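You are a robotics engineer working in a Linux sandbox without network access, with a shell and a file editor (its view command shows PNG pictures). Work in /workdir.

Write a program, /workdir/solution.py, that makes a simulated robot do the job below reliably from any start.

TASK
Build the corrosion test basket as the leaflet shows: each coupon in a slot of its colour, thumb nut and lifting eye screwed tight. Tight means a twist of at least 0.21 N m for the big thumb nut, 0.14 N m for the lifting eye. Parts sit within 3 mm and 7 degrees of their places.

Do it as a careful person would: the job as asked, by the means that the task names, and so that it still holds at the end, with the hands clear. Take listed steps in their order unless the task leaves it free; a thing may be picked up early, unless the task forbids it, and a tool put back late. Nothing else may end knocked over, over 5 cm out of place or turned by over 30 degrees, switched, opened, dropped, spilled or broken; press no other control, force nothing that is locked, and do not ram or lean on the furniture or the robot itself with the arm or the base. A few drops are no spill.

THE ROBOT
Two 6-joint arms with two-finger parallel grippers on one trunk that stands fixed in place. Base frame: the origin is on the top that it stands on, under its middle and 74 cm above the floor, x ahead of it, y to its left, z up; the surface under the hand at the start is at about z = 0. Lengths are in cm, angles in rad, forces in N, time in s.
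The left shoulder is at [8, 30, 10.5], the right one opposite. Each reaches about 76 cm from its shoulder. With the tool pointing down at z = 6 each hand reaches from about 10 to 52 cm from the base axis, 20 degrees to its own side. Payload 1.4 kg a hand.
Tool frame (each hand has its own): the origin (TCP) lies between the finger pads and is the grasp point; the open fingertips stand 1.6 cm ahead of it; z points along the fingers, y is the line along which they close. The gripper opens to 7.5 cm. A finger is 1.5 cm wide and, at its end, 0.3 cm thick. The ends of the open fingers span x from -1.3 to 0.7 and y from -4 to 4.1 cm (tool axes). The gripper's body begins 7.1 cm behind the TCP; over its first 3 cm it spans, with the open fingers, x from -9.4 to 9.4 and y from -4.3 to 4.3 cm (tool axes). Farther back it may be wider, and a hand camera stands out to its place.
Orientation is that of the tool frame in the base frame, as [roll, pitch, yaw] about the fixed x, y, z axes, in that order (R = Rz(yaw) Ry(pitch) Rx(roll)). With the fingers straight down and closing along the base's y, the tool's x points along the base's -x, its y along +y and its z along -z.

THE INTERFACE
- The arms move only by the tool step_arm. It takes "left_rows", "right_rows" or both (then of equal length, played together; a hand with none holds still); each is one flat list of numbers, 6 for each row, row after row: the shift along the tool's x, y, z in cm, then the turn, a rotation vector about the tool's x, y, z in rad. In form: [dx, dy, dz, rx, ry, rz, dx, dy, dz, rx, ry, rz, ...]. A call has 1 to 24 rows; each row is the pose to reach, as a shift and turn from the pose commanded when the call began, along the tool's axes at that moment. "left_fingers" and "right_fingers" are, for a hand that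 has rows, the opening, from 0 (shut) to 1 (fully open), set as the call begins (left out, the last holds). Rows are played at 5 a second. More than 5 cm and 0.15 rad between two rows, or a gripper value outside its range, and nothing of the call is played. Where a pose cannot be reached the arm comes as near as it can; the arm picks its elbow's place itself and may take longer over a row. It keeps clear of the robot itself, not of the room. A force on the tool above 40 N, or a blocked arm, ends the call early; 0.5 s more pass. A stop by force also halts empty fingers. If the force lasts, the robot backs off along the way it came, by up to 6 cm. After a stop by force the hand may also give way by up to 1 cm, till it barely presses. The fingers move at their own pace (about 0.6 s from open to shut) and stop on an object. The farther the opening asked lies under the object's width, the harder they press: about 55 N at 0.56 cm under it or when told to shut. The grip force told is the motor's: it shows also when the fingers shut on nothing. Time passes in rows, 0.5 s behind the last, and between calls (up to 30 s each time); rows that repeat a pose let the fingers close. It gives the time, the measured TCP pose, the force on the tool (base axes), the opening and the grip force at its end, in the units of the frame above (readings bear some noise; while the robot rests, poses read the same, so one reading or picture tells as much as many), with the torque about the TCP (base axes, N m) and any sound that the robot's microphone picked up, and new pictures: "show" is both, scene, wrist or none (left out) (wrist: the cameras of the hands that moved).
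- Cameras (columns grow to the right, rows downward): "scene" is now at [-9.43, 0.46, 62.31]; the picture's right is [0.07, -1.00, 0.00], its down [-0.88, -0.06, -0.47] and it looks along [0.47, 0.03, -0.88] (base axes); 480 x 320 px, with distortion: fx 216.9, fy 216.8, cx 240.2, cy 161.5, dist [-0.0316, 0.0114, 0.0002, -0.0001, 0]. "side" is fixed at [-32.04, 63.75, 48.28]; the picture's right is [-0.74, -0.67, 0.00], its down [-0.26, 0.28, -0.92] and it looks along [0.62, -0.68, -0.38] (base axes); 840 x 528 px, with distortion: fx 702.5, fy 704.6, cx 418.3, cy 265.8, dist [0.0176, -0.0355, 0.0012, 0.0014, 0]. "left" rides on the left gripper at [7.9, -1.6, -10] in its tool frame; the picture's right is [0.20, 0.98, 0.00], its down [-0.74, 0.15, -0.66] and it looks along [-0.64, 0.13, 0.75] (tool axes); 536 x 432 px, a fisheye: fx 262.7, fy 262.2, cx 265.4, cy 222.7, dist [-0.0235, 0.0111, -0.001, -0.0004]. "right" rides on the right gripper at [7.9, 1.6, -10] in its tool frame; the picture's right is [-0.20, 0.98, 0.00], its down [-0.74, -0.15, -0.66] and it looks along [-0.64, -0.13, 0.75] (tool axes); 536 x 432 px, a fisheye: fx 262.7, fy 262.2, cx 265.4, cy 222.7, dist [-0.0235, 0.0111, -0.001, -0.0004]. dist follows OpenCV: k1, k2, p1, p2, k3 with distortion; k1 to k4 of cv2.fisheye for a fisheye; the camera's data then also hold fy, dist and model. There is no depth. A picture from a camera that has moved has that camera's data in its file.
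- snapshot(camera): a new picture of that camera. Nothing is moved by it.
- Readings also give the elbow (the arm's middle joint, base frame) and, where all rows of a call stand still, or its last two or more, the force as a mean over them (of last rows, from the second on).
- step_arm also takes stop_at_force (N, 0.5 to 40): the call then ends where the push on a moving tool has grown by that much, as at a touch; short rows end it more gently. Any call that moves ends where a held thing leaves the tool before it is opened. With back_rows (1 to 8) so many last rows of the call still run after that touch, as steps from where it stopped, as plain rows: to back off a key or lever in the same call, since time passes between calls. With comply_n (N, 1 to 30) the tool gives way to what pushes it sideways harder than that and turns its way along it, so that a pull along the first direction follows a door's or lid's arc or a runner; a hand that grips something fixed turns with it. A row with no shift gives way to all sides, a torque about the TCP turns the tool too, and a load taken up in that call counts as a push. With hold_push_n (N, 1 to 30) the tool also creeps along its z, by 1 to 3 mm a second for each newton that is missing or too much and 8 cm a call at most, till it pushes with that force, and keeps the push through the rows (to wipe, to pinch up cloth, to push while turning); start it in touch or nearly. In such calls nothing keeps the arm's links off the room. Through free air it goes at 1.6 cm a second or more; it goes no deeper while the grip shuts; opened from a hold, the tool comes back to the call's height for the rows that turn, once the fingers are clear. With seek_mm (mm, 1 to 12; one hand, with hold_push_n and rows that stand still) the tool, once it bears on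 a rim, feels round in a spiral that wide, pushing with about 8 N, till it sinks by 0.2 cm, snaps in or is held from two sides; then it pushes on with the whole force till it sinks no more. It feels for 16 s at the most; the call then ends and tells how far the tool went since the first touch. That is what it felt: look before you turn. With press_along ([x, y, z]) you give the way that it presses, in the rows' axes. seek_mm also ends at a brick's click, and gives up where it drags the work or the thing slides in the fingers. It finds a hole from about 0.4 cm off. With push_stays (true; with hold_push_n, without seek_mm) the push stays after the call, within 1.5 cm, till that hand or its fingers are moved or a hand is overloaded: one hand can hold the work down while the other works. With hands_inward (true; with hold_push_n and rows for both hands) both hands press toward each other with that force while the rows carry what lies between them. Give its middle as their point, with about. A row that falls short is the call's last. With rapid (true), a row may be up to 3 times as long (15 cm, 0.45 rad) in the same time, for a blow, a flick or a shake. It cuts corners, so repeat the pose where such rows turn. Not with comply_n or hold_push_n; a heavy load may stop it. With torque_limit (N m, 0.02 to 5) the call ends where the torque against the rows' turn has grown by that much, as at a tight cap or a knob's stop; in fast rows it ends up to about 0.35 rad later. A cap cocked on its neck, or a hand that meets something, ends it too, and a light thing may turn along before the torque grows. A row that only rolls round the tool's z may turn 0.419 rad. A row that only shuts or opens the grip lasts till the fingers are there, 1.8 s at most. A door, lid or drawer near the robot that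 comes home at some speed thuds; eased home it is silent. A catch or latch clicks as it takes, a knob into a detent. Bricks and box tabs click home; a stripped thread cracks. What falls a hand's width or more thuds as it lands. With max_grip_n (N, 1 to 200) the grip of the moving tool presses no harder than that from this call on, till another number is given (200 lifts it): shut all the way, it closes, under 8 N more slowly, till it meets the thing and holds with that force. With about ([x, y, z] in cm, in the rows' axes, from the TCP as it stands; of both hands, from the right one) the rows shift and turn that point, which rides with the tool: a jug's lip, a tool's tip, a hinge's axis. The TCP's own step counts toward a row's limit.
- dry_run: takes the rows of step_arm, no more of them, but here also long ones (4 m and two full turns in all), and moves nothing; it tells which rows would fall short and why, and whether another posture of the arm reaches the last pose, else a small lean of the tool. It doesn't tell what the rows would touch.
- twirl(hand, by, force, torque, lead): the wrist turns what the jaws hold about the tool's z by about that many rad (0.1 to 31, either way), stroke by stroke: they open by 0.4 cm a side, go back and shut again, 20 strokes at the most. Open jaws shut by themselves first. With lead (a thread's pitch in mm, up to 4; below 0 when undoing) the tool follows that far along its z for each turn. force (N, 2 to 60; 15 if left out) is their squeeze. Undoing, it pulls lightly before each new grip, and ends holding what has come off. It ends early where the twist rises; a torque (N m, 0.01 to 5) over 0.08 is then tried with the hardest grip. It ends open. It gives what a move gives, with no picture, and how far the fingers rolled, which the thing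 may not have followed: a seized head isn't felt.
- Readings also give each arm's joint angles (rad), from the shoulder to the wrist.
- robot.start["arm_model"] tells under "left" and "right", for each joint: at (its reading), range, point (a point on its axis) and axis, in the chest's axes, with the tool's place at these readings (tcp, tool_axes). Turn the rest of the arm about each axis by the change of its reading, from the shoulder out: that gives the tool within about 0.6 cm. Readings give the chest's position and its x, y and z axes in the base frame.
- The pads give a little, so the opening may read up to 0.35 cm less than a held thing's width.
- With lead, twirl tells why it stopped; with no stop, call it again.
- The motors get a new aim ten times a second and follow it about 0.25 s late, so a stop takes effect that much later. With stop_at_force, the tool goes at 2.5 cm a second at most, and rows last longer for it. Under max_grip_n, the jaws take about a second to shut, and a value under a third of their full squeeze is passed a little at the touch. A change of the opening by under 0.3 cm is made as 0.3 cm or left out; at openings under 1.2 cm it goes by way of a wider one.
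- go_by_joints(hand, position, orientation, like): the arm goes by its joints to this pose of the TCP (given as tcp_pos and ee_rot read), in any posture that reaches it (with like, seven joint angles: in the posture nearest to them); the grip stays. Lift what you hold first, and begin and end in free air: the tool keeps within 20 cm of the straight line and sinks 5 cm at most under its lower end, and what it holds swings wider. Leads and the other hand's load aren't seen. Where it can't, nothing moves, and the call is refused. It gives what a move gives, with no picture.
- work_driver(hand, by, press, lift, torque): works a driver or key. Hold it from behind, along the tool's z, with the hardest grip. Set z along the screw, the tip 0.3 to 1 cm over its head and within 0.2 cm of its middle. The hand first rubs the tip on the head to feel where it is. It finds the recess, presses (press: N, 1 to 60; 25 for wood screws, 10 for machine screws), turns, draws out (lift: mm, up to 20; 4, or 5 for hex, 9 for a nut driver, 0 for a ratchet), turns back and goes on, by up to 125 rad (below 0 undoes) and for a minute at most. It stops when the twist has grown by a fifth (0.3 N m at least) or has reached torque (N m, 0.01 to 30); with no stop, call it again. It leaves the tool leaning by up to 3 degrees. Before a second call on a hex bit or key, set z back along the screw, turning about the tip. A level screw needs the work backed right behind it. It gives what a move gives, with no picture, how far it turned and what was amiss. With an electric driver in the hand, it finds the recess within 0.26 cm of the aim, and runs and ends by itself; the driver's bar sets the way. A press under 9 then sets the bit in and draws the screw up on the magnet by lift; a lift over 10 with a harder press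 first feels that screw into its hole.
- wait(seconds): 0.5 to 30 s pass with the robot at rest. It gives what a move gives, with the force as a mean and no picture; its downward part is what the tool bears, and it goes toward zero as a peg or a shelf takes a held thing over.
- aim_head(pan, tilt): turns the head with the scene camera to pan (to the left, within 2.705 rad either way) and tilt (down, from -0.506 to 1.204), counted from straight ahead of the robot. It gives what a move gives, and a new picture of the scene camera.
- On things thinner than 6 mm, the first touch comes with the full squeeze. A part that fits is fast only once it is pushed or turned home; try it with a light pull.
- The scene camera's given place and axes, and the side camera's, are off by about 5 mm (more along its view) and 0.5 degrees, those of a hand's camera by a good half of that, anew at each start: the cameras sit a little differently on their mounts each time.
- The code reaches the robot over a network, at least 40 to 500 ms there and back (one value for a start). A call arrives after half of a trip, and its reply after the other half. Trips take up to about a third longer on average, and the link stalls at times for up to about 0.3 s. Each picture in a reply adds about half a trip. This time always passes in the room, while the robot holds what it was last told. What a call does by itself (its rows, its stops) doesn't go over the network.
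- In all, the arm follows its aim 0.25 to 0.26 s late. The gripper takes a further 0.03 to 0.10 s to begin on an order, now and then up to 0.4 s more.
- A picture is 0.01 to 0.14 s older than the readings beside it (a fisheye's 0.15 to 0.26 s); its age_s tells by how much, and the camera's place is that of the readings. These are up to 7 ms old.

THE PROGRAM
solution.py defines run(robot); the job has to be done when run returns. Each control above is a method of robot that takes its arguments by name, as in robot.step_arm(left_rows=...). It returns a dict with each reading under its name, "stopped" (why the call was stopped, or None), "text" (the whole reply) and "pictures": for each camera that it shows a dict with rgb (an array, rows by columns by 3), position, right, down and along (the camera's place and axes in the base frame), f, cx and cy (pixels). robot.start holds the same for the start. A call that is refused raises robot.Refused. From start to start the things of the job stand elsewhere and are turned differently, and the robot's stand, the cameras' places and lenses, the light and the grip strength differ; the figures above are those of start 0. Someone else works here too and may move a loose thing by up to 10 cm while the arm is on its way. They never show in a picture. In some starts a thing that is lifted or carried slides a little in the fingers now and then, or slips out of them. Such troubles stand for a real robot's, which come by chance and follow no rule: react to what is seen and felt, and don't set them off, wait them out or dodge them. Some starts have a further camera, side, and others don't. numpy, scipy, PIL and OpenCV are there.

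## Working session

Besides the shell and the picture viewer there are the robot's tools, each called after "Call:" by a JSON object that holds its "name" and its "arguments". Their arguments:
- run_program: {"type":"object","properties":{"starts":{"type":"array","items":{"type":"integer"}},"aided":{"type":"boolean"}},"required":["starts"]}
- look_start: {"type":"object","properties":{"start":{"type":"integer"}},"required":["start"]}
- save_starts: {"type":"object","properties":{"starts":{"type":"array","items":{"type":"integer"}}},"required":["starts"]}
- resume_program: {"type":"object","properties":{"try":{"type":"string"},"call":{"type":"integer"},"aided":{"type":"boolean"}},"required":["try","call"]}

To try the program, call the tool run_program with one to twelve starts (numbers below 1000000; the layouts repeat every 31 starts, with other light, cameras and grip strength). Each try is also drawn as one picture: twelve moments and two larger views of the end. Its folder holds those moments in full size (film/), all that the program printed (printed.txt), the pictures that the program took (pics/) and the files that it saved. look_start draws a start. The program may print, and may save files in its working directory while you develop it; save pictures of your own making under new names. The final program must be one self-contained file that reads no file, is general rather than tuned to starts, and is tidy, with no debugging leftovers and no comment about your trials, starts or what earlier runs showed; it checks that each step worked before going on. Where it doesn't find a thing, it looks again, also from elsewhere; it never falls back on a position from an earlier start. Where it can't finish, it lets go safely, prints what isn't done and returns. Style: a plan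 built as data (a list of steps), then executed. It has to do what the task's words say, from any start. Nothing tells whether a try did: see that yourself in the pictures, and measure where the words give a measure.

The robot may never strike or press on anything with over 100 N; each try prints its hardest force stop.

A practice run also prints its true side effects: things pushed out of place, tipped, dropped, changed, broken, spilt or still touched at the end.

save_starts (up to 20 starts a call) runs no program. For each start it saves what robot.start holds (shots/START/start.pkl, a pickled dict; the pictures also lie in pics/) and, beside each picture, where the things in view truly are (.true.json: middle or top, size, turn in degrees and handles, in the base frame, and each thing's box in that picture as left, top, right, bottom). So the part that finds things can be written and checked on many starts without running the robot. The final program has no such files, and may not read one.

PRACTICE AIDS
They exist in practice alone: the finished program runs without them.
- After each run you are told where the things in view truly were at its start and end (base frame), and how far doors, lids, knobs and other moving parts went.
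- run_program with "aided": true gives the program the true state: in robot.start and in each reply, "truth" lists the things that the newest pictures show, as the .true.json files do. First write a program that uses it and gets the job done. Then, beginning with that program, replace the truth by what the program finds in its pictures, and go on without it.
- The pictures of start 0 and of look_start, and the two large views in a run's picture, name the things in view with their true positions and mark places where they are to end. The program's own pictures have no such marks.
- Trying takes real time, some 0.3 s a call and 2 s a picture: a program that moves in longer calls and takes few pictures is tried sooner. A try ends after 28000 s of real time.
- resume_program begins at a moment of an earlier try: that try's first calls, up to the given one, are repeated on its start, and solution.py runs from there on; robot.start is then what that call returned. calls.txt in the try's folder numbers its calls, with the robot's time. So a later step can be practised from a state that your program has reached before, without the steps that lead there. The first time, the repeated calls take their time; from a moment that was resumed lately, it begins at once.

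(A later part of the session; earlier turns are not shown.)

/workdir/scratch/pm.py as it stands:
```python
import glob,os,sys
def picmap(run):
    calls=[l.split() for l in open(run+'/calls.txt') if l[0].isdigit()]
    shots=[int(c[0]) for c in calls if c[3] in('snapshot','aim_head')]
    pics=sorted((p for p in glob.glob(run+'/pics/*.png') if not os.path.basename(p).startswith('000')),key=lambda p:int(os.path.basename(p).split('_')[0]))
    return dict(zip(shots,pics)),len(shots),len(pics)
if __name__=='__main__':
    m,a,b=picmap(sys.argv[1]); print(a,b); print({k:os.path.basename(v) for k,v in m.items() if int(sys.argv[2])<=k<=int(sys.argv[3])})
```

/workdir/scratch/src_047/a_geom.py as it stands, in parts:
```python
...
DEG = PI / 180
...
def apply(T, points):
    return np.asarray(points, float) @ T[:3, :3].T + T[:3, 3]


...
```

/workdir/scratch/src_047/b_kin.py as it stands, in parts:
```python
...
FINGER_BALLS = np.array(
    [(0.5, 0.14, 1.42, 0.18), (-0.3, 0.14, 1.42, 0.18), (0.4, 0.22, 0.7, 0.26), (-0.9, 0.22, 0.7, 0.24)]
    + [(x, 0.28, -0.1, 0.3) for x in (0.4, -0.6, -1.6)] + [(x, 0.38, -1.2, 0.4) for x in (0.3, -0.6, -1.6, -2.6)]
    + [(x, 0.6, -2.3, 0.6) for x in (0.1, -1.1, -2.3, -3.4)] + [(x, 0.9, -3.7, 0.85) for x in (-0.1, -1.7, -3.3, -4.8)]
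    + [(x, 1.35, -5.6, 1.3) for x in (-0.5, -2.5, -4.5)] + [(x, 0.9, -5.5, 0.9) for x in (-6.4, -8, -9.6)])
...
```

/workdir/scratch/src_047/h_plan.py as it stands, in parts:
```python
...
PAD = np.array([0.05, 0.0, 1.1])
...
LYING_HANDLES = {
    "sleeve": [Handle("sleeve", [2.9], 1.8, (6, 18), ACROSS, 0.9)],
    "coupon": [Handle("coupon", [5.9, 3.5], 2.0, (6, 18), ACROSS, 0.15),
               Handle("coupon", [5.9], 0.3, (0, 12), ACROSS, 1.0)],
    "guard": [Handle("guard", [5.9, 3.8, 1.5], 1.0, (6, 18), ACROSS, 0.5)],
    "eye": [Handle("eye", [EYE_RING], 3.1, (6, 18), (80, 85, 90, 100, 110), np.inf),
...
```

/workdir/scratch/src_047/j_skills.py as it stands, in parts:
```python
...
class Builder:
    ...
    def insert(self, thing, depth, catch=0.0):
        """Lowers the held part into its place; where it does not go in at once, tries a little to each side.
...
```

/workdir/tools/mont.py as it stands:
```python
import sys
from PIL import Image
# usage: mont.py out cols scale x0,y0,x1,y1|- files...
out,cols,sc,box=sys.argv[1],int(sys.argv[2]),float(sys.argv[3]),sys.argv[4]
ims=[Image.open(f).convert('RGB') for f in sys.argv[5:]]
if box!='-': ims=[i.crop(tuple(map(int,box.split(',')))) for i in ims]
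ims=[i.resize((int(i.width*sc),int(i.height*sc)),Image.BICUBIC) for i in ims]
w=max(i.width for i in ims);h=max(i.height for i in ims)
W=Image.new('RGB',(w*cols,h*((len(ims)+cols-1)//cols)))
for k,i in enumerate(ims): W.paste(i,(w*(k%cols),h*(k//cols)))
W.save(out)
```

```bash
cd /workdir; cat > scratch/pp.py <<'E'
import sys,re; sys.path.insert(0,'scratch')
from pm import picmap
out=[]
for s,calls in ((235,(233,235)),(236,(161,163)),(242,(243,245)),(239,(143,145))):
    m,_,_=picmap(f'runs/048_start{s}')
    ks=[k for k in m if k<=calls[1] and 'scene' not in m[k]][-3:]
    out+=[m[k] for k in ks]
print(' '.join(out))
E
python3 tools/mont.py scratch/m.png 3 1 0,0,536,300 $(python3 scratch/pp.py); grep -n "SIMULATED\|TROUBLE\|=inspect" runs/048_start241/log.txt | cut -c1-200 | head -50 | tail -42 | head -20; grep -n "SIMULATED" runs/048_start241/log.txt; cat runs/048_start241/printed.txt | head
```

```text
104:[  54  135.6] TROUBLE the left arm was stopped: stopped in row 10 (left hand): the held thing left the tool; the commanded pose is now the measured one
217:[ 121  280.6] TROUBLE the left arm was stopped: stopped in row 5 (left hand): the held thing left the tool; the commanded pose is now the measured one
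258:[ 143  322.2] ..=inspect [right,] coupon 1 est [ 21.36 -13.72   1.81] yaw -95.9 tilt 90.0 TRUE [18.6, -13.2, 2.0] z0 1.8 yaw -95.0 tilt 90
270:[ 151  341.0] TROUBLE the fingers missed the coupon 1
297:[ 165  369.6] TROUBLE the fingers missed the coupon 1
329:[ 184  411.8] .=inspect [right,] coupon 1 est [ 21.27 -13.76   1.93] yaw -95.5 tilt 90.0 TRUE [18.6, -13.2, 2.0] z0 1.8 yaw -95.0 tilt 90
335:[ 190  422.0] .=inspect None coupon 1 est [54.59  4.38  0.15] yaw 0.0 tilt 90.0 TRUE [33.0, -2.3, 3.9] z0 0.4 yaw -64.0 tilt 0
341:[ 198  446.7] .=inspect None coupon 1 est [40.53 23.43  0.95] yaw 0.0 tilt 90.0 TRUE [33.0, -2.3, 3.9] z0 0.4 yaw -64.0 tilt 0
361:[ 216  491.7] .=inspect None coupon 1 est [29.52 46.9   0.15] yaw -35.8 tilt 90.0 TRUE [33.0, -2.3, 3.9] z0 0.4 yaw -64.0 tilt 0
385:[ 230  524.6] .=inspect [right,] coupon 1 est [ 21.35 -13.76   1.84] yaw -96.1 tilt 90.0 TRUE [18.6, -13.2, 2.0] z0 1.8 yaw -95.0 tilt 90
394:[ 244  569.3] .=inspect None coupon 1 est [55.95  0.11  0.15] yaw 0.0 tilt 90.0 TRUE [33.0, -2.3, 3.9] z0 0.4 yaw -64.0 tilt 0
397:[ 246  574.6] .=inspect None coupon 1 est [64.6  65.51  0.15] yaw 0.0 tilt 90.0 TRUE [33.0, -2.3, 3.9] z0 0.4 yaw -64.0 tilt 0
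398:[ 246  574.6] TROUBLE cannot find the coupon 1
411:[ 254  592.3] TROUBLE the right arm was stopped: out of reach
424:[ 259  603.4] TROUBLE no grip suits the coupon 1
437:[ 264  611.7] TROUBLE no grip suits the coupon 1
463:[ 280  645.9] .=inspect [right,] coupon 1 est [ 21.28 -13.73   1.83] yaw -95.7 tilt 90.0 TRUE [18.6, -13.2, 2.0] z0 1.8 yaw -95.0 tilt 90
469:[ 286  657.0] .=inspect None coupon 1 est [54.45  5.3   0.15] yaw 0.0 tilt 90.0 TRUE [33.0, -2.3, 3.9] z0 0.4 yaw -64.0 tilt 0
475:[ 293  679.5] .=inspect None coupon 1 est [40.53 23.43  0.95] yaw 0.0 tilt 90.0 TRUE [33.0, -2.3, 3.9] z0 0.4 yaw -64.0 tilt 0
479:[ 298  697.5] .=inspect None coupon 1 est [31.   63.52  0.15] yaw 0.0 tilt 90.0 TRUE [33.0, -2.3, 3.9] z0 0.4 yaw -64.0 tilt 0
780:[ 475 1091.4] SIMULATED SLIP at [ 31.48 -10.3   26.47]
917:[ 565 1274.1] SIMULATED SLIP at [29.54 10.47 14.36]
989:[ 615 1381.5] SIMULATED SLIP at [ 18.02 -14.02  11.07]
1052:[ 655 1468.3] SIMULATED SLIP at [20.33  2.82 19.36]
{'coupon 1': 13, 'guard rod 2': 11, 'keeper': 10, 'nut': 12, 'washer': 9}
FAIL fit coupon 1 Trouble('no grip suits the coupon 1')
washer off [0.  0.  0.1] tilt 180; copper coupon at [13.95 -6.28  1.8 ] tilt 90
t 2063.2 calls 968
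```

View /workdir/scratch/m.png

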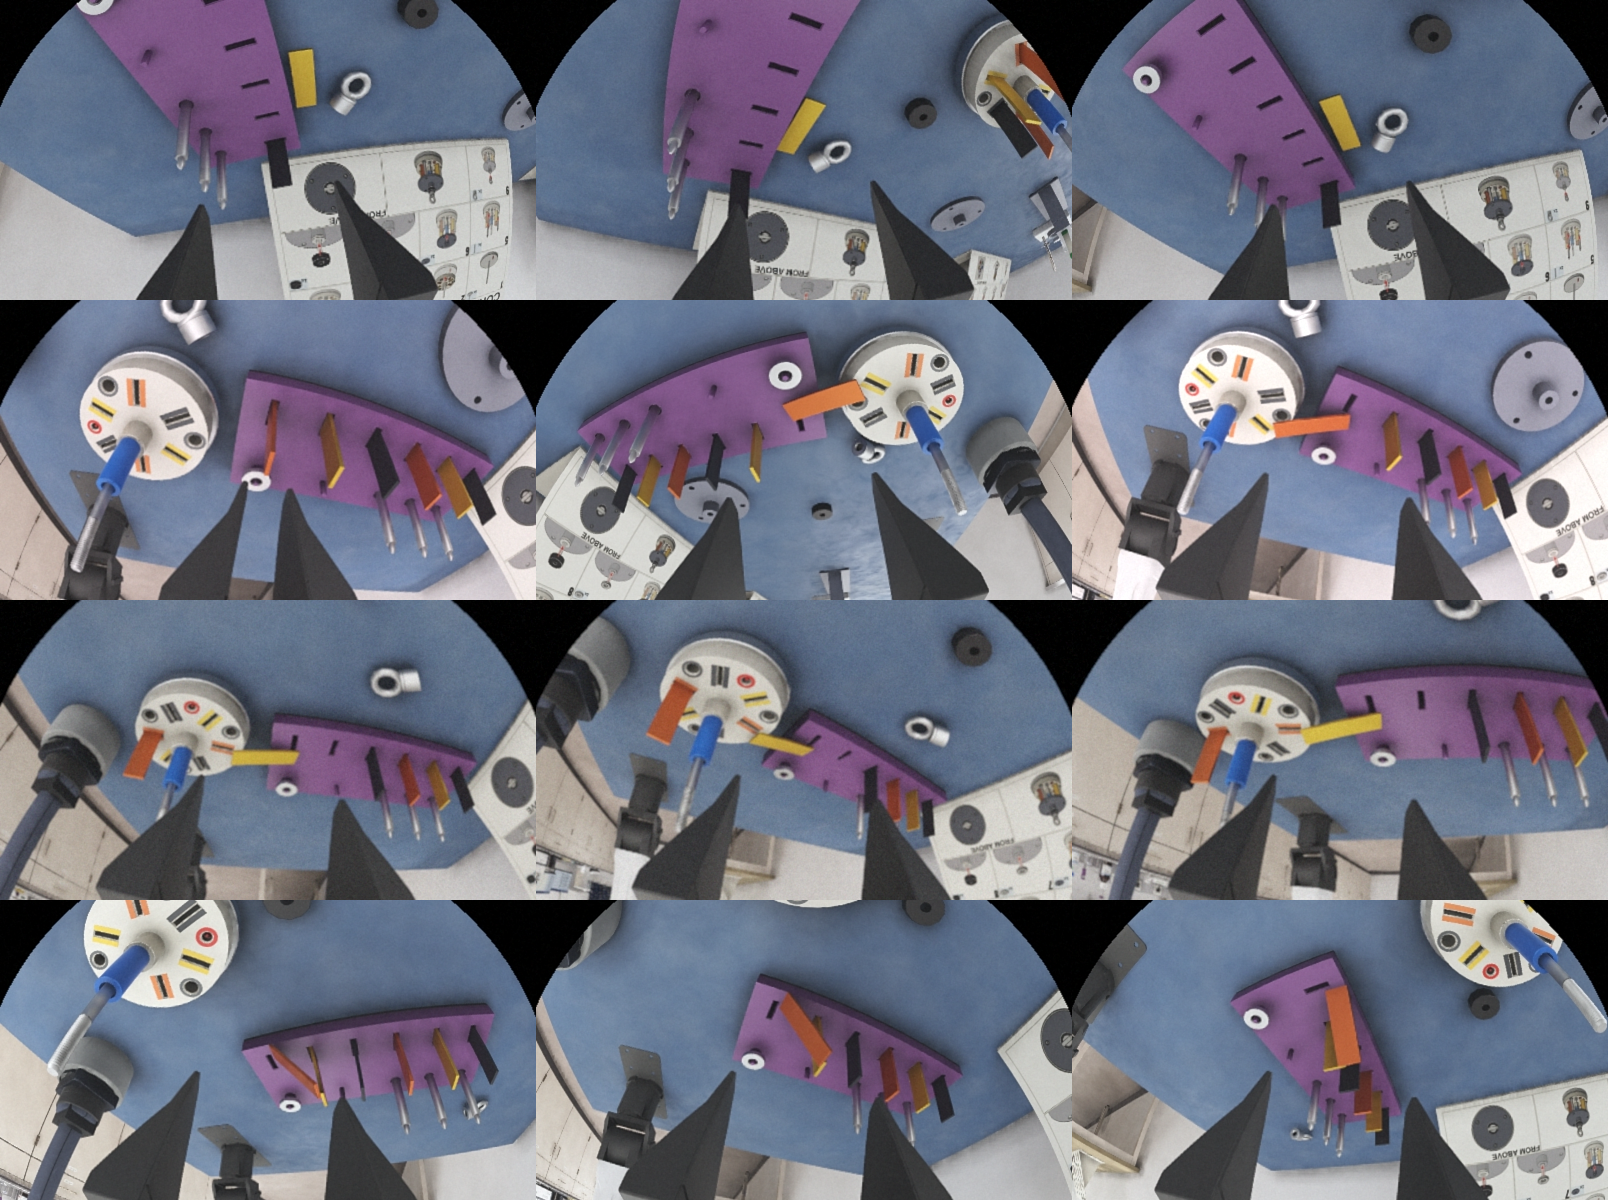

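```bash
cd /workdir; sed -n 259,300p runs/048_start241/log.txt | grep -v "fit[0-9]" | cut -c1-240; echo; sed -n 243,275p runs/048_start239/log.txt | grep -v "fit[0-9]"| cut -c1-240; sed -n 135,225p src/f_arm.py
```

```text
[ 143  322.2] fit <fit coupon 1>
[ 143  322.2] .fetch <fit coupon 1>
[ 143  322.2] ..review
[ 144  322.2] ..pick coupon 1 grip(1.7 right w2.0 lean 50/50 to carrier)
[ 144  322.2] ...=route [[ 1.85 -0.16  2.36  1.23 -0.63  1.09],[ 1.85 -0.12  2.42  1.14 -0.63  1.09]] right to [ 14.75 -13.03   7.59] lean 40
[ 146  329.5] ...=see True right coupon 1 est [ 21.39 -13.8    1.82] yaw -95.6 tilt 90.0 TRUE [18.6, -13.2, 2.0] z0 1.8 yaw -95.0 tilt 90
[ 149  336.4] ...=settle None miss [-0.06  0.01 -0.08] rot [ 0.08 -0.17  0.12] droop [-3 -1 -7  3 -9  3]
[ 151  341.0] ...=fingers None tcp [ 14.76 -13.21   4.24] lean 40 gap 0.0 F [-0.2  0.3  0. ] lag [-6 -1 -7 -1 -7  8]
[ 151  341.0] TROUBLE the fingers missed the coupon 1
[ 151  341.0] recover <fit coupon 1>
[ 152  342.5] .=fingers None tcp [ 14.77 -13.22   4.24] lean 40 gap 3.2 F [-0.7  1.2  0. ] lag [-6 -1 -7 -1 -7  7]
[ 153  344.8] .look_at coupon 1 [right]
[ 153  344.8] ..=route [[ 1.12 -0.53  2.16  1.24 -0.21 -0.67]] right to [ 14.17 -15.14  13.15] lean 20
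[ 156  351.9]   no overlay OpenCV(4.12.0) /io/opencv/modules/imgproc/src/imgwarp.cpp:1703: error: (-215:Assertion failed) !_map1.empty() in function 'remap'

[ 156  351.9] ..=see False right coupon 1 est [ 21.39 -13.8    1.88] yaw -95.6 tilt 90.0 TRUE [18.6, -13.2, 2.0] z0 1.8 yaw -95.0 tilt 90
[ 157  351.9] ..=route [[ 0.75 -0.53  2.16  1.24  0.24  0.69]] right to [ 17.5  -17.54  13.15] lean 20
[ 159  355.8] ..=see True right coupon 1 est [ 21.37 -13.71   1.86] yaw -95.6 tilt 90.0 TRUE [18.6, -13.2, 2.0] z0 1.8 yaw -95.0 tilt 90
[ 159  355.8] fit <fit coupon 1>
[ 159  355.8] .fetch <fit coupon 1>
[ 159  355.8] ..review
[ 160  355.8] ..pick coupon 1 grip(1.7 right w2.0 lean 50/50 to carrier)
[ 160  355.8] ...=route [[ 1.86 -0.17  2.36  1.24 -0.63  1.09],[ 1.86 -0.13  2.42  1.15 -0.63  1.09]] right to [ 14.75 -13.06   7.64] lean 40
[ 162  362.8] ...=see True right coupon 1 est [ 21.35 -13.78   1.84] yaw -95.4 tilt 90.0 TRUE [18.6, -13.2, 2.0] z0 1.8 yaw -95.0 tilt 90
[ 163  365.2] ...=settle None miss [-0.02 -0.07  0.03] rot [-0.18  0.04  0.03] droop [-3 -1 -7  3 -9  3]
[ 165  369.6] ...=fingers None tcp [ 14.75 -13.28   4.21] lean 40 gap 0.0 F [ 1.  -1.1 -0.4] lag [-5 -4 -8 -1 -7  9]
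[ 165  369.6] TROUBLE the fingers missed the coupon 1
[ 165  369.6] recover <fit coupon 1>
[ 166  371.1] .=fingers None tcp [ 14.75 -13.28   4.21] lean 40 gap 3.2 F [1.2 0.3 0.3] lag [-4 -3 -8  0 -8  8]
[ 167  373.4] .look_at coupon 1 [right]

[ 145  375.3] fit <fit coupon 1>
[ 145  375.3] .fetch <fit coupon 1>
[ 145  375.3] ..review
[ 146  375.3] ..pick coupon 1 grip(2.2 left w2.0 lean 50/50 to carrier)
[ 146  375.3] ...=route [[-1.04  0.49  1.23  1.31  0.06  0.91]] left to [24.31 -5.45 11.21] lean 8
[ 148  380.4] ...=see True left coupon 1 est [21.27 -5.28  1.9 ] yaw 86.2 tilt 42.8 TRUE [24.7, -5.3, 4.7] z0 1.8 yaw -92.0 tilt 37
[ 151  388.6] ...=settle None miss [-0.01  0.09 -0.09] rot [-0.16  0.18 -0.13] droop [-3 -3 -1 -4  1 -2]
[ 153  393.6] ...=fingers None tcp [23.86 -5.13  8.32] lean 8 gap 0.0 F [ 1.1 -0.1  0.2] lag [-4 -2  2 -3 -1  1]
[ 153  393.6] TROUBLE the fingers missed the coupon 1
[ 153  393.6] recover <fit coupon 1>
[ 154  395.5] .=fingers None tcp [23.83 -5.15  8.32] lean 8 gap 3.19 F [ 0.9 -0.9  0. ] lag [-3 -3  2 -3 -1  0]
[ 155  398.1] .look_at coupon 1 [left]
[ 155  398.1] ..=route [[-1.11  0.16  1.52  1.12 -0.01  0.  ]] left to [21.82 -1.64 15.38] lean 20
[ 157  401.5] ..=see True left coupon 1 est [21.63 -5.74  1.54] yaw 79.7 tilt 42.8 TRUE [24.7, -5.3, 4.7] z0 1.8 yaw -92.0 tilt 37
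[ 157  401.5] fit <fit coupon 1>
[ 157  401.5] .fetch <fit coupon 1>
[ 157  401.5] ..review
[ 158  401.5] ..pick coupon 1 grip(2.2 left w2.0 lean 50/50 to carrier)
[ 158  401.5] ...=route [[-1.05  0.51  1.2   1.32  0.06  0.87]] left to [24.13 -5.86 11.3 ] lean 8
[ 160  407.5] ...=see True left coupon 1 est [21.16 -5.25  1.95] yaw 85.8 tilt 42.8 TRUE [24.7, -5.3, 4.7] z0 1.8 yaw -92.0 tilt 37
[ 162  413.3] ...=settle None miss [-0.1   0.04 -0.11] rot [-0.05 -0.01  0.12] droop [-2 -1 -6 -1  0 -2]
[ 164  418.2] ...=fingers None tcp [23.69 -5.19  8.6 ] lean 8 gap 0.0 F [-0.1  0.1 -0.9] lag [-2  2  2 -4  1 -1]
[ 164  418.2] TROUBLE the fingers missed the coupon 1
[ 164  418.2] recover <fit coupon 1>
[ 165  420.0] .=fingers None tcp [23.68 -5.21  8.6 ] lean 8 gap 3.19 F [-0.9  0.3 -0.5] lag [-2  1  3 -5  1 -2]

    def solve(self, T):
        if self.slack(T) < -0.02:
            raise Trouble(f"the {self.side} arm cannot reach a pose")
        return self.joints_at(T)

    def rows_to(self, start, end, turn):
        """Joint angles from start to end, in steps that are short enough for a row each."""
        rows = np.array([start, end])
        while True:
            poses = forward(self.side, rows)
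            steps = np.array([twist(inv(A) @ B) for A, B in zip(poses, poses[1:])])
            if (np.linalg.norm(steps.reshape(-1, 2, 3), axis=2) < [4.5, turn]).all():
                return list(rows[1:])
            rows = np.linspace(start, end, len(rows) + 1)

    def play(self, commands, opening=None, **options):
        """Sends joint commands as rows."""
        commands = np.r_[[self.aim], np.clip(commands, JOINT_LOW + 0.002, JOINT_HIGH - 0.002)]
        turn = 0.4 if options.get("rapid") else 0.135
        rows = [row for start, end in zip(commands, commands[1:]) for row in self.rows_to(start, end, turn)]
        if opening is not None:
            options[self.side + "_fingers"] = float(np.clip(opening / self.OPEN, 0, 1))
        for first in range(0, len(rows), 24):
            chunk, back = rows[first:first + 24], inv(forward(self.side, self.aim))
            flat = [float(x) for T in forward(self.side, chunk) for x in twist(back @ T)]
            try:
                reply = self.robot.step_arm(**{self.side + "_rows": flat}, **options)
            except self.robot.Refused as refusal:
                raise Trouble(f"a move of the {self.side} arm was refused: {refusal}") from refusal
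            self.take_in(reply)
            self.aim = chunk[-1]
            if reply["stopped"] or "out of reach" in reply["text"]:
                self.shunned += [] if reply["stopped"] else [commands[-1]]
                self.aim, self.aim_known = self.read, False
                raise Trouble(f"the {self.side} arm was stopped: {reply['stopped'] or 'out of reach'}")

    def command_for(self, path, push=0.0):
        """The joint commands under which the arm, with its load and a downward push, rests at these true angles."""
        path = np.atleast_2d(path)
        heights = forward(self.side, (path[:, None] + 1e-4 * np.eye(7, 6)).reshape(-1, 6))[:, 2, 3].reshape(-1, 7)
        sag = (self.load - push) * (heights[:, :6] - heights[:, 6:]) / 1e-4 / 100 / self.STIFFNESS
        return self.reading_for(path) + sag + self.droop

    def follow(self, path, push=0.0, **options):
        """Goes through true joint angles, leading each joint by what its friction holds back."""
        wanted = self.command_for(path, push)
        led = wanted + self.FRICTION * np.clip(np.diff(np.r_[[self.joints], path], axis=0) / 0.001, -1, 1)
        self.play(np.r_[led, led[-1:], wanted[-1:]], **options)

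    def straight(self, T, start=None, pace=1.5, **options):
        """Moves the tool along a straight line, pace cm a row."""
        start = self.pose if start is None else start
        step = twist(inv(start) @ T)
        count = int(max(norm(step[:3]) / pace, norm(step[3:]) / (0.05 * pace))) + 1
        self.follow([self.solve(between(start, T, (i + 1) / count)) for i in range(count)], **options)

    def rub(self, T):
        """Circles closely about a pose, pushing down lightly."""
        self.follow([self.solve(moved(T, polar(0.15 * (i < 12), i * PI / 3))) for i in range(13)], push=1.6)

    def miss(self, T, point):
        """How far a point that rides with the tool is from where tool pose T would have it."""
        return apply(self.pose, point) - apply(T, point)

    def settle(self, T, point=AXIS, within=0.12, tries=2):
        """Shakes the joints out of their friction, ever less, until the point is where tool pose T has it."""
        wanted = self.solve(T)
        for _ in range(tries + (not self.aim_known)):
            askew = norm(twist(inv(T) @ self.pose)[3:])
            if self.aim_known and norm(self.miss(T, point) * [1, 1, 0.5]) < within and askew < 0.2 * within:
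                return
            shakes = [size * (-1) ** i * self.DITHER for i, size in enumerate(np.linspace(2.4, 0.6, 7))] + [0]
            self.play([self.command_for(wanted)[0] + shake for shake in shakes])
            if self.aim_known:
                self.droop = np.clip(self.droop + 0.6 * (wanted - self.joints), -0.04, 0.04)
            else:
                self.aim, self.aim_known, self.droop = self.read, True, np.zeros(6)

    def twisting(self):
        """The clockwise torque that the hand exerts: the mean of the reading and of what the roll joint's lag tells."""
        return (self.torque[2] + (self.read[5] - self.aim[5] - self.FRICTION[5]) * self.STIFFNESS[5]) / 2

    def fingers(self, opening, force=200, rows=3):
        self.play([self.aim] * rows, opening, max_grip_n=force)
```

```bash
cd /workdir; cat > scratch/pp.py <<'E'
import sys,re; sys.path.insert(0,'scratch')
from pm import picmap
out=[]
for s,calls in ((241,(141,166)),(239,(146,165))):
    m,_,_=picmap(f'runs/048_start{s}')
    ks=[k for k in m if calls[0]<=k<=calls[1] and 'scene' not in m[k]][:6]
    print(s,ks,file=sys.stderr)
    out+=[m[k] for k in ks]
print(' '.join(out))
E
python3 tools/mont.py scratch/m.png 3 1 0,0,536,300 $(python3 scratch/pp.py)
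```

```text
241 [143, 146, 156, 159, 162]
239 [148, 157, 160]
```

View /workdir/scratch/m.png

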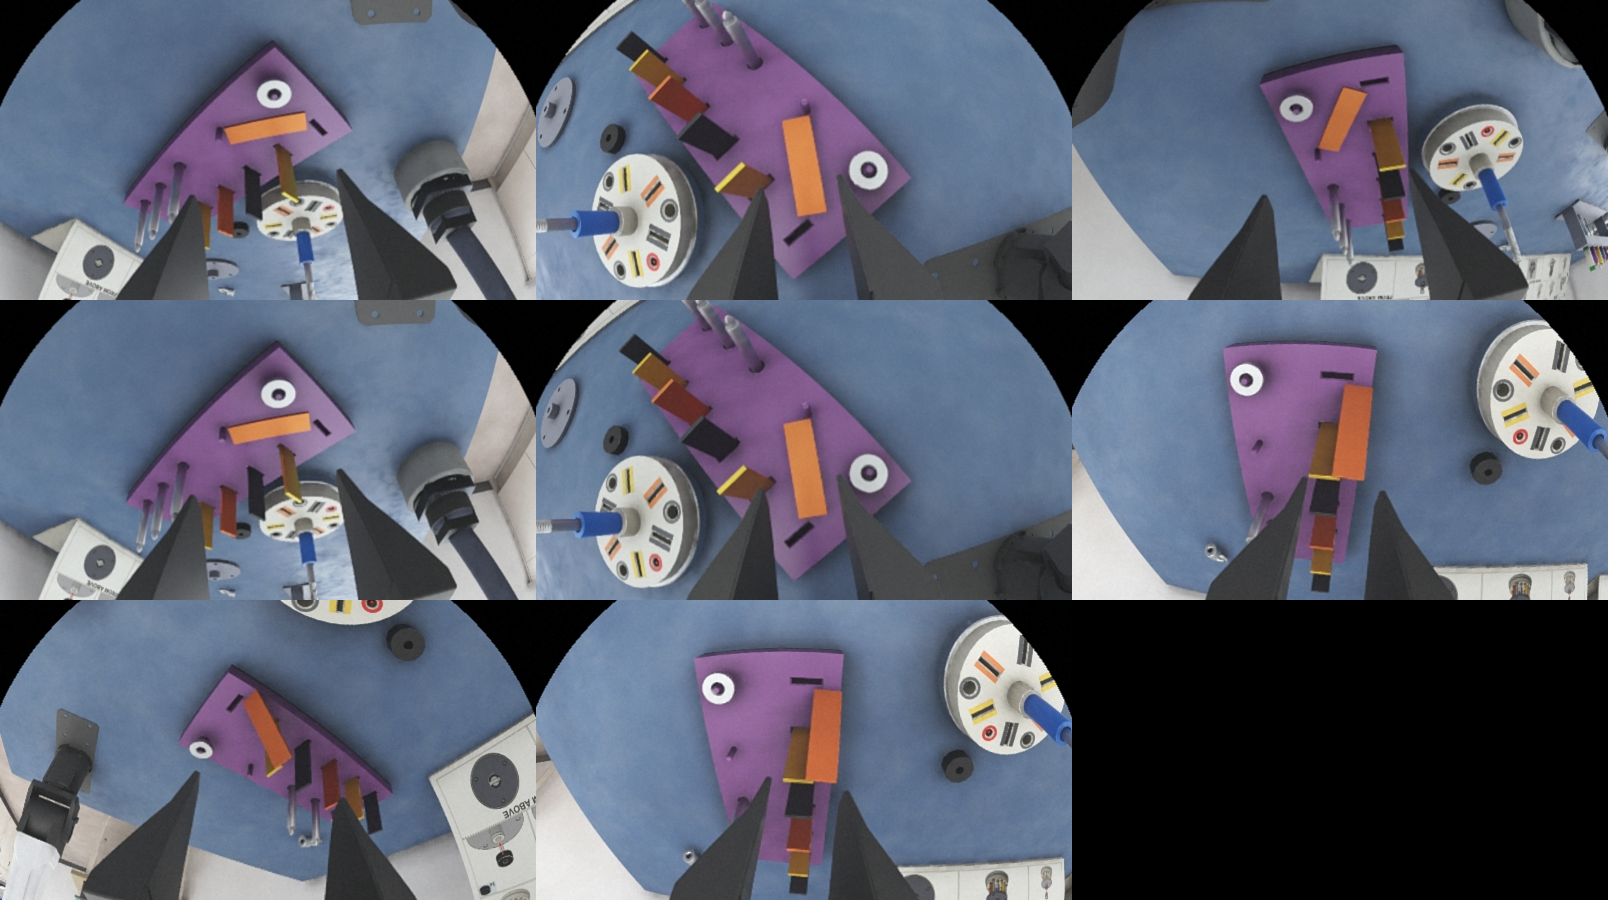

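```bash
cd /workdir; grep -n "FINGER_BALLS\|FINGER_PIECES\|FINGER_OUTLINE" -A4 src/b_kin.py | head -50; cat > scratch/t.py <<'E'
exec(open('/workdir/dev/off.py').read().split("if __name__")[0])
for kind,hs in LYING_HANDLES.items():
    for h in hs:
        print(kind,h.width)
        for r in range(min(len(h.holds),14)):
            T=h.holds[r,0]
            if not h.usable[r].any(): continue
            lean=np.arctan2(T[0,2],-T[2,2])/DEG
            pts=apply(T,FINGER_BALLS[:,:3]); s=np.sign(lean); i=np.argmax(s*pts[:,0]+FINGER_BALLS[:,3])
            print(f'  lean {lean:5.0f} pad x {s*apply(T,PAD)[0]:.2f} tip {s*apply(T,(0,0,1.6))[0]:.2f} deepest ball',FINGER_BALLS[i])
E
python3 scratch/t.py; grep -h "pick coupon.*w2.0\|pick guard.*lean -\?[5-9][0-9]/" runs/04[0-8]_*/log.txt | sed 's/.*pick \([a-z]*\).*lean \([-0-9]*\)\/\([0-9]*\).*/\1 \2 \3/' | sort | uniq -c
```

```text
58:FINGER_OUTLINE = np.array([[0.647, 2.097, -4.467], [0.648, 0.753, -1.238], [0.654, 0.271, 1.449],
59-                           [0.616, 0.02, 1.51], [-0.588, -0.033, 1.341], [-4.179, 0.164, -2.624]])
60-FINGER_KNEE = [(0.68, 0.05, -1.3), (0.68, 0.78, -1.3), (-3.1, 0.05, -1.3), (-3.1, 0.6, -1.3)]
61:FINGER_PIECES = [FINGER_KNEE + [(0.68, 0, 1.55), (-0.5, 0, 1.55), (0.68, 0.28, 1.55), (-0.5, 0.28, 1.55)],
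62-                 FINGER_KNEE + [(0.9, 0.3, -7.2), (0.8, 2.9, -6), (0.9, 2.8, -7.2), (-9, 0.3, -6), (-9, 1.5, -6)]]
63:FINGER_BALLS = np.array(
64-    [(0.5, 0.14, 1.42, 0.18), (-0.3, 0.14, 1.42, 0.18), (0.4, 0.22, 0.7, 0.26), (-0.9, 0.22, 0.7, 0.24)]
65-    + [(x, 0.28, -0.1, 0.3) for x in (0.4, -0.6, -1.6)] + [(x, 0.38, -1.2, 0.4) for x in (0.3, -0.6, -1.6, -2.6)]
66-    + [(x, 0.6, -2.3, 0.6) for x in (0.1, -1.1, -2.3, -3.4)] + [(x, 0.9, -3.7, 0.85) for x in (-0.1, -1.7, -3.3, -4.8)]
67-    + [(x, 1.35, -5.6, 1.3) for x in (-0.5, -2.5, -4.5)] + [(x, 0.9, -5.5, 0.9) for x in (-6.4, -8, -9.6)])
--
76:    finger = FINGER_BALLS + [0, gap / 2, 0, 0]
77-    return np.r_[finger, finger * [1, -1, 1, 1]]
78-
79-
80-def hand_balls(side, gap):
sleeve 1.8
  lean    50 pad x -1.22 tip -0.80 deepest ball [-9.6  0.9 -5.5  0.9]
  lean    57 pad x 0.00 tip 0.45 deepest ball [-0.3   0.14  1.42  0.18]
  lean    65 pad x 0.00 tip 0.47 deepest ball [-0.3   0.14  1.42  0.18]
  lean    75 pad x 0.00 tip 0.50 deepest ball [-0.3   0.14  1.42  0.18]
  lean    90 pad x 0.00 tip 0.50 deepest ball [0.5  0.14 1.42 0.18]
  lean   105 pad x 0.00 tip 0.47 deepest ball [0.5  0.14 1.42 0.18]
  lean   120 pad x 0.00 tip 0.41 deepest ball [0.5  0.14 1.42 0.18]
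  lean   -50 pad x -0.00 tip 0.35 deepest ball [0.5  0.14 1.42 0.18]
  lean   -57 pad x -0.00 tip 0.39 deepest ball [0.5  0.14 1.42 0.18]
  lean   -65 pad x -0.00 tip 0.43 deepest ball [0.5  0.14 1.42 0.18]
  lean   -75 pad x -0.00 tip 0.47 deepest ball [0.5  0.14 1.42 0.18]
  lean   -90 pad x -0.00 tip 0.50 deepest ball [0.5  0.14 1.42 0.18]
  lean  -105 pad x -0.00 tip 0.50 deepest ball [-0.3   0.14  1.42  0.18]
  lean  -120 pad x -0.00 tip 0.46 deepest ball [-0.3   0.14  1.42  0.18]
coupon 2.0
  lean    50 pad x -1.97 tip -1.55 deepest ball [-9.6  0.9 -5.5  0.9]
  lean    57 pad x -0.56 tip -0.11 deepest ball [-0.3   0.14  1.42  0.18]
  lean    65 pad x -0.54 tip -0.06 deepest ball [-0.3   0.14  1.42  0.18]
  lean    75 pad x -0.50 tip -0.00 deepest ball [-0.3   0.14  1.42  0.18]
  lean    90 pad x -0.42 tip 0.08 deepest ball [0.5  0.14 1.42 0.18]
  lean   105 pad x -0.53 tip -0.06 deepest ball [0.5  0.14 1.42 0.18]
  lean   120 pad x -0.60 tip -0.19 deepest ball [0.5  0.14 1.42 0.18]
  lean   -50 pad x -0.63 tip -0.28 deepest ball [0.5  0.14 1.42 0.18]
  lean   -57 pad x -0.61 tip -0.22 deepest ball [0.5  0.14 1.42 0.18]
  lean   -65 pad x -0.58 tip -0.15 deepest ball [0.5  0.14 1.42 0.18]
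  lean   -75 pad x -0.53 tip -0.06 deepest ball [0.5  0.14 1.42 0.18]
  lean   -90 pad x -0.42 tip 0.08 deepest ball [0.5  0.14 1.42 0.18]
  lean  -105 pad x -0.50 tip -0.00 deepest ball [-0.3   0.14  1.42  0.18]
  lean  -120 pad x -0.55 tip -0.09 deepest ball [-0.3   0.14  1.42  0.18]
coupon 0.3
  lean    50 pad x -1.12 tip -0.70 deepest ball [-9.6  0.9 -5.5  0.9]
  lean    57 pad x 0.00 tip 0.45 deepest ball [-0.3   0.14  1.42  0.18]
  lean    65 pad x 0.00 tip 0.47 deepest ball [-0.3   0.14  1.42  0.18]
  lean    75 pad x 0.00 tip 0.50 deepest ball [-0.3   0.14  1.42  0.18]
  lean    90 pad x 0.00 tip 0.50 deepest ball [0.5  0.14 1.42 0.18]
  lean   105 pad x 0.00 tip 0.47 deepest ball [0.5  0.14 1.42 0.18]
  lean   120 pad x 0.00 tip 0.41 deepest ball [0.5  0.14 1.42 0.18]
  lean   -50 pad x -0.00 tip 0.35 deepest ball [0.5  0.14 1.42 0.18]
  lean   -57 pad x -0.00 tip 0.39 deepest ball [0.5  0.14 1.42 0.18]
  lean   -65 pad x -0.00 tip 0.43 deepest ball [0.5  0.14 1.42 0.18]
  lean   -75 pad x -0.00 tip 0.47 deepest ball [0.5  0.14 1.42 0.18]
  lean   -90 pad x -0.00 tip 0.50 deepest ball [0.5  0.14 1.42 0.18]
  lean  -105 pad x -0.00 tip 0.50 deepest ball [-0.3   0.14  1.42  0.18]
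  lean  -120 pad x -0.00 tip 0.46 deepest ball [-0.3   0.14  1.42  0.18]
guard 1.0
  lean    50 pad x -1.62 tip -1.20 deepest ball [-9.6  0.9 -5.5  0.9]
  lean    57 pad x -0.21 tip 0.24 deepest ball [-0.3   0.14  1.42  0.18]
  lean    65 pad x -0.19 tip 0.29 deepest ball [-0.3   0.14  1.42  0.18]
  lean    75 pad x -0.15 tip 0.35 deepest ball [-0.3   0.14  1.42  0.18]
  lean    90 pad x -0.07 tip 0.43 deepest ball [0.5  0.14 1.42 0.18]
  lean   105 pad x -0.18 tip 0.29 deepest ball [0.5  0.14 1.42 0.18]
  lean   120 pad x -0.25 tip 0.16 deepest ball [0.5  0.14 1.42 0.18]
  lean   -50 pad x -0.28 tip 0.07 deepest ball [0.5  0.14 1.42 0.18]
  lean   -57 pad x -0.26 tip 0.13 deepest ball [0.5  0.14 1.42 0.18]
  lean   -65 pad x -0.23 tip 0.20 deepest ball [0.5  0.14 1.42 0.18]
  lean   -75 pad x -0.18 tip 0.29 deepest ball [0.5  0.14 1.42 0.18]
  lean   -90 pad x -0.07 tip 0.43 deepest ball [0.5  0.14 1.42 0.18]
  lean  -105 pad x -0.15 tip 0.35 deepest ball [-0.3   0.14  1.42  0.18]
  lean  -120 pad x -0.20 tip 0.26 deepest ball [-0.3   0.14  1.42  0.18]
eye 3.1
  lean    80 pad x 0.00 tip 0.50 deepest ball [-0.3   0.14  1.42  0.18]
  lean    85 pad x 0.00 tip 0.50 deepest ball [-0.3   0.14  1.42  0.18]
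  lean    90 pad x 0.00 tip 0.50 deepest ball [0.5  0.14 1.42 0.18]
  lean   100 pad x 0.00 tip 0.48 deepest ball [0.5  0.14 1.42 0.18]
  lean   110 pad x 0.00 tip 0.45 deepest ball [0.5  0.14 1.42 0.18]
eye 2.1
  lean  -140 pad x -0.00 tip 0.36 deepest ball [-9.6  0.9 -5.5  0.9]
  lean  -130 pad x -0.00 tip 0.42 deepest ball [-9.6  0.9 -5.5  0.9]
  lean  -120 pad x -0.00 tip 0.46 deepest ball [-0.3   0.14  1.42  0.18]
  lean  -110 pad x -0.00 tip 0.49 deepest ball [-0.3   0.14  1.42  0.18]
  lean  -100 pad x -0.00 tip 0.50 deepest ball [-0.3   0.14  1.42  0.18]
  lean   -90 pad x -0.00 tip 0.50 deepest ball [0.5  0.14 1.42 0.18]
  lean   -80 pad x -0.00 tip 0.48 deepest ball [0.5  0.14 1.42 0.18]
  lean   -70 pad x -0.00 tip 0.45 deepest ball [0.5  0.14 1.42 0.18]
  lean   -60 pad x -0.00 tip 0.41 deepest ball [0.5  0.14 1.42 0.18]
  lean    60 pad x 0.00 tip 0.46 deepest ball [-0.3   0.14  1.42  0.18]
  lean    70 pad x 0.00 tip 0.49 deepest ball [-0.3   0.14  1.42  0.18]
  lean    80 pad x 0.00 tip 0.50 deepest ball [-0.3   0.14  1.42  0.18]
  lean    90 pad x 0.00 tip 0.50 deepest ball [0.5  0.14 1.42 0.18]
  lean   100 pad x 0.00 tip 0.48 deepest ball [0.5  0.14 1.42 0.18]
      2 coupon -50 50
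      1 coupon -57 57
      9 coupon -75 75
     10 coupon 50 50
      2 coupon 65 65
      1 coupon 75 105
      1 coupon 75 75
      3 guard -50 50
      2 guard -57 57
      1 guard -75 75
```

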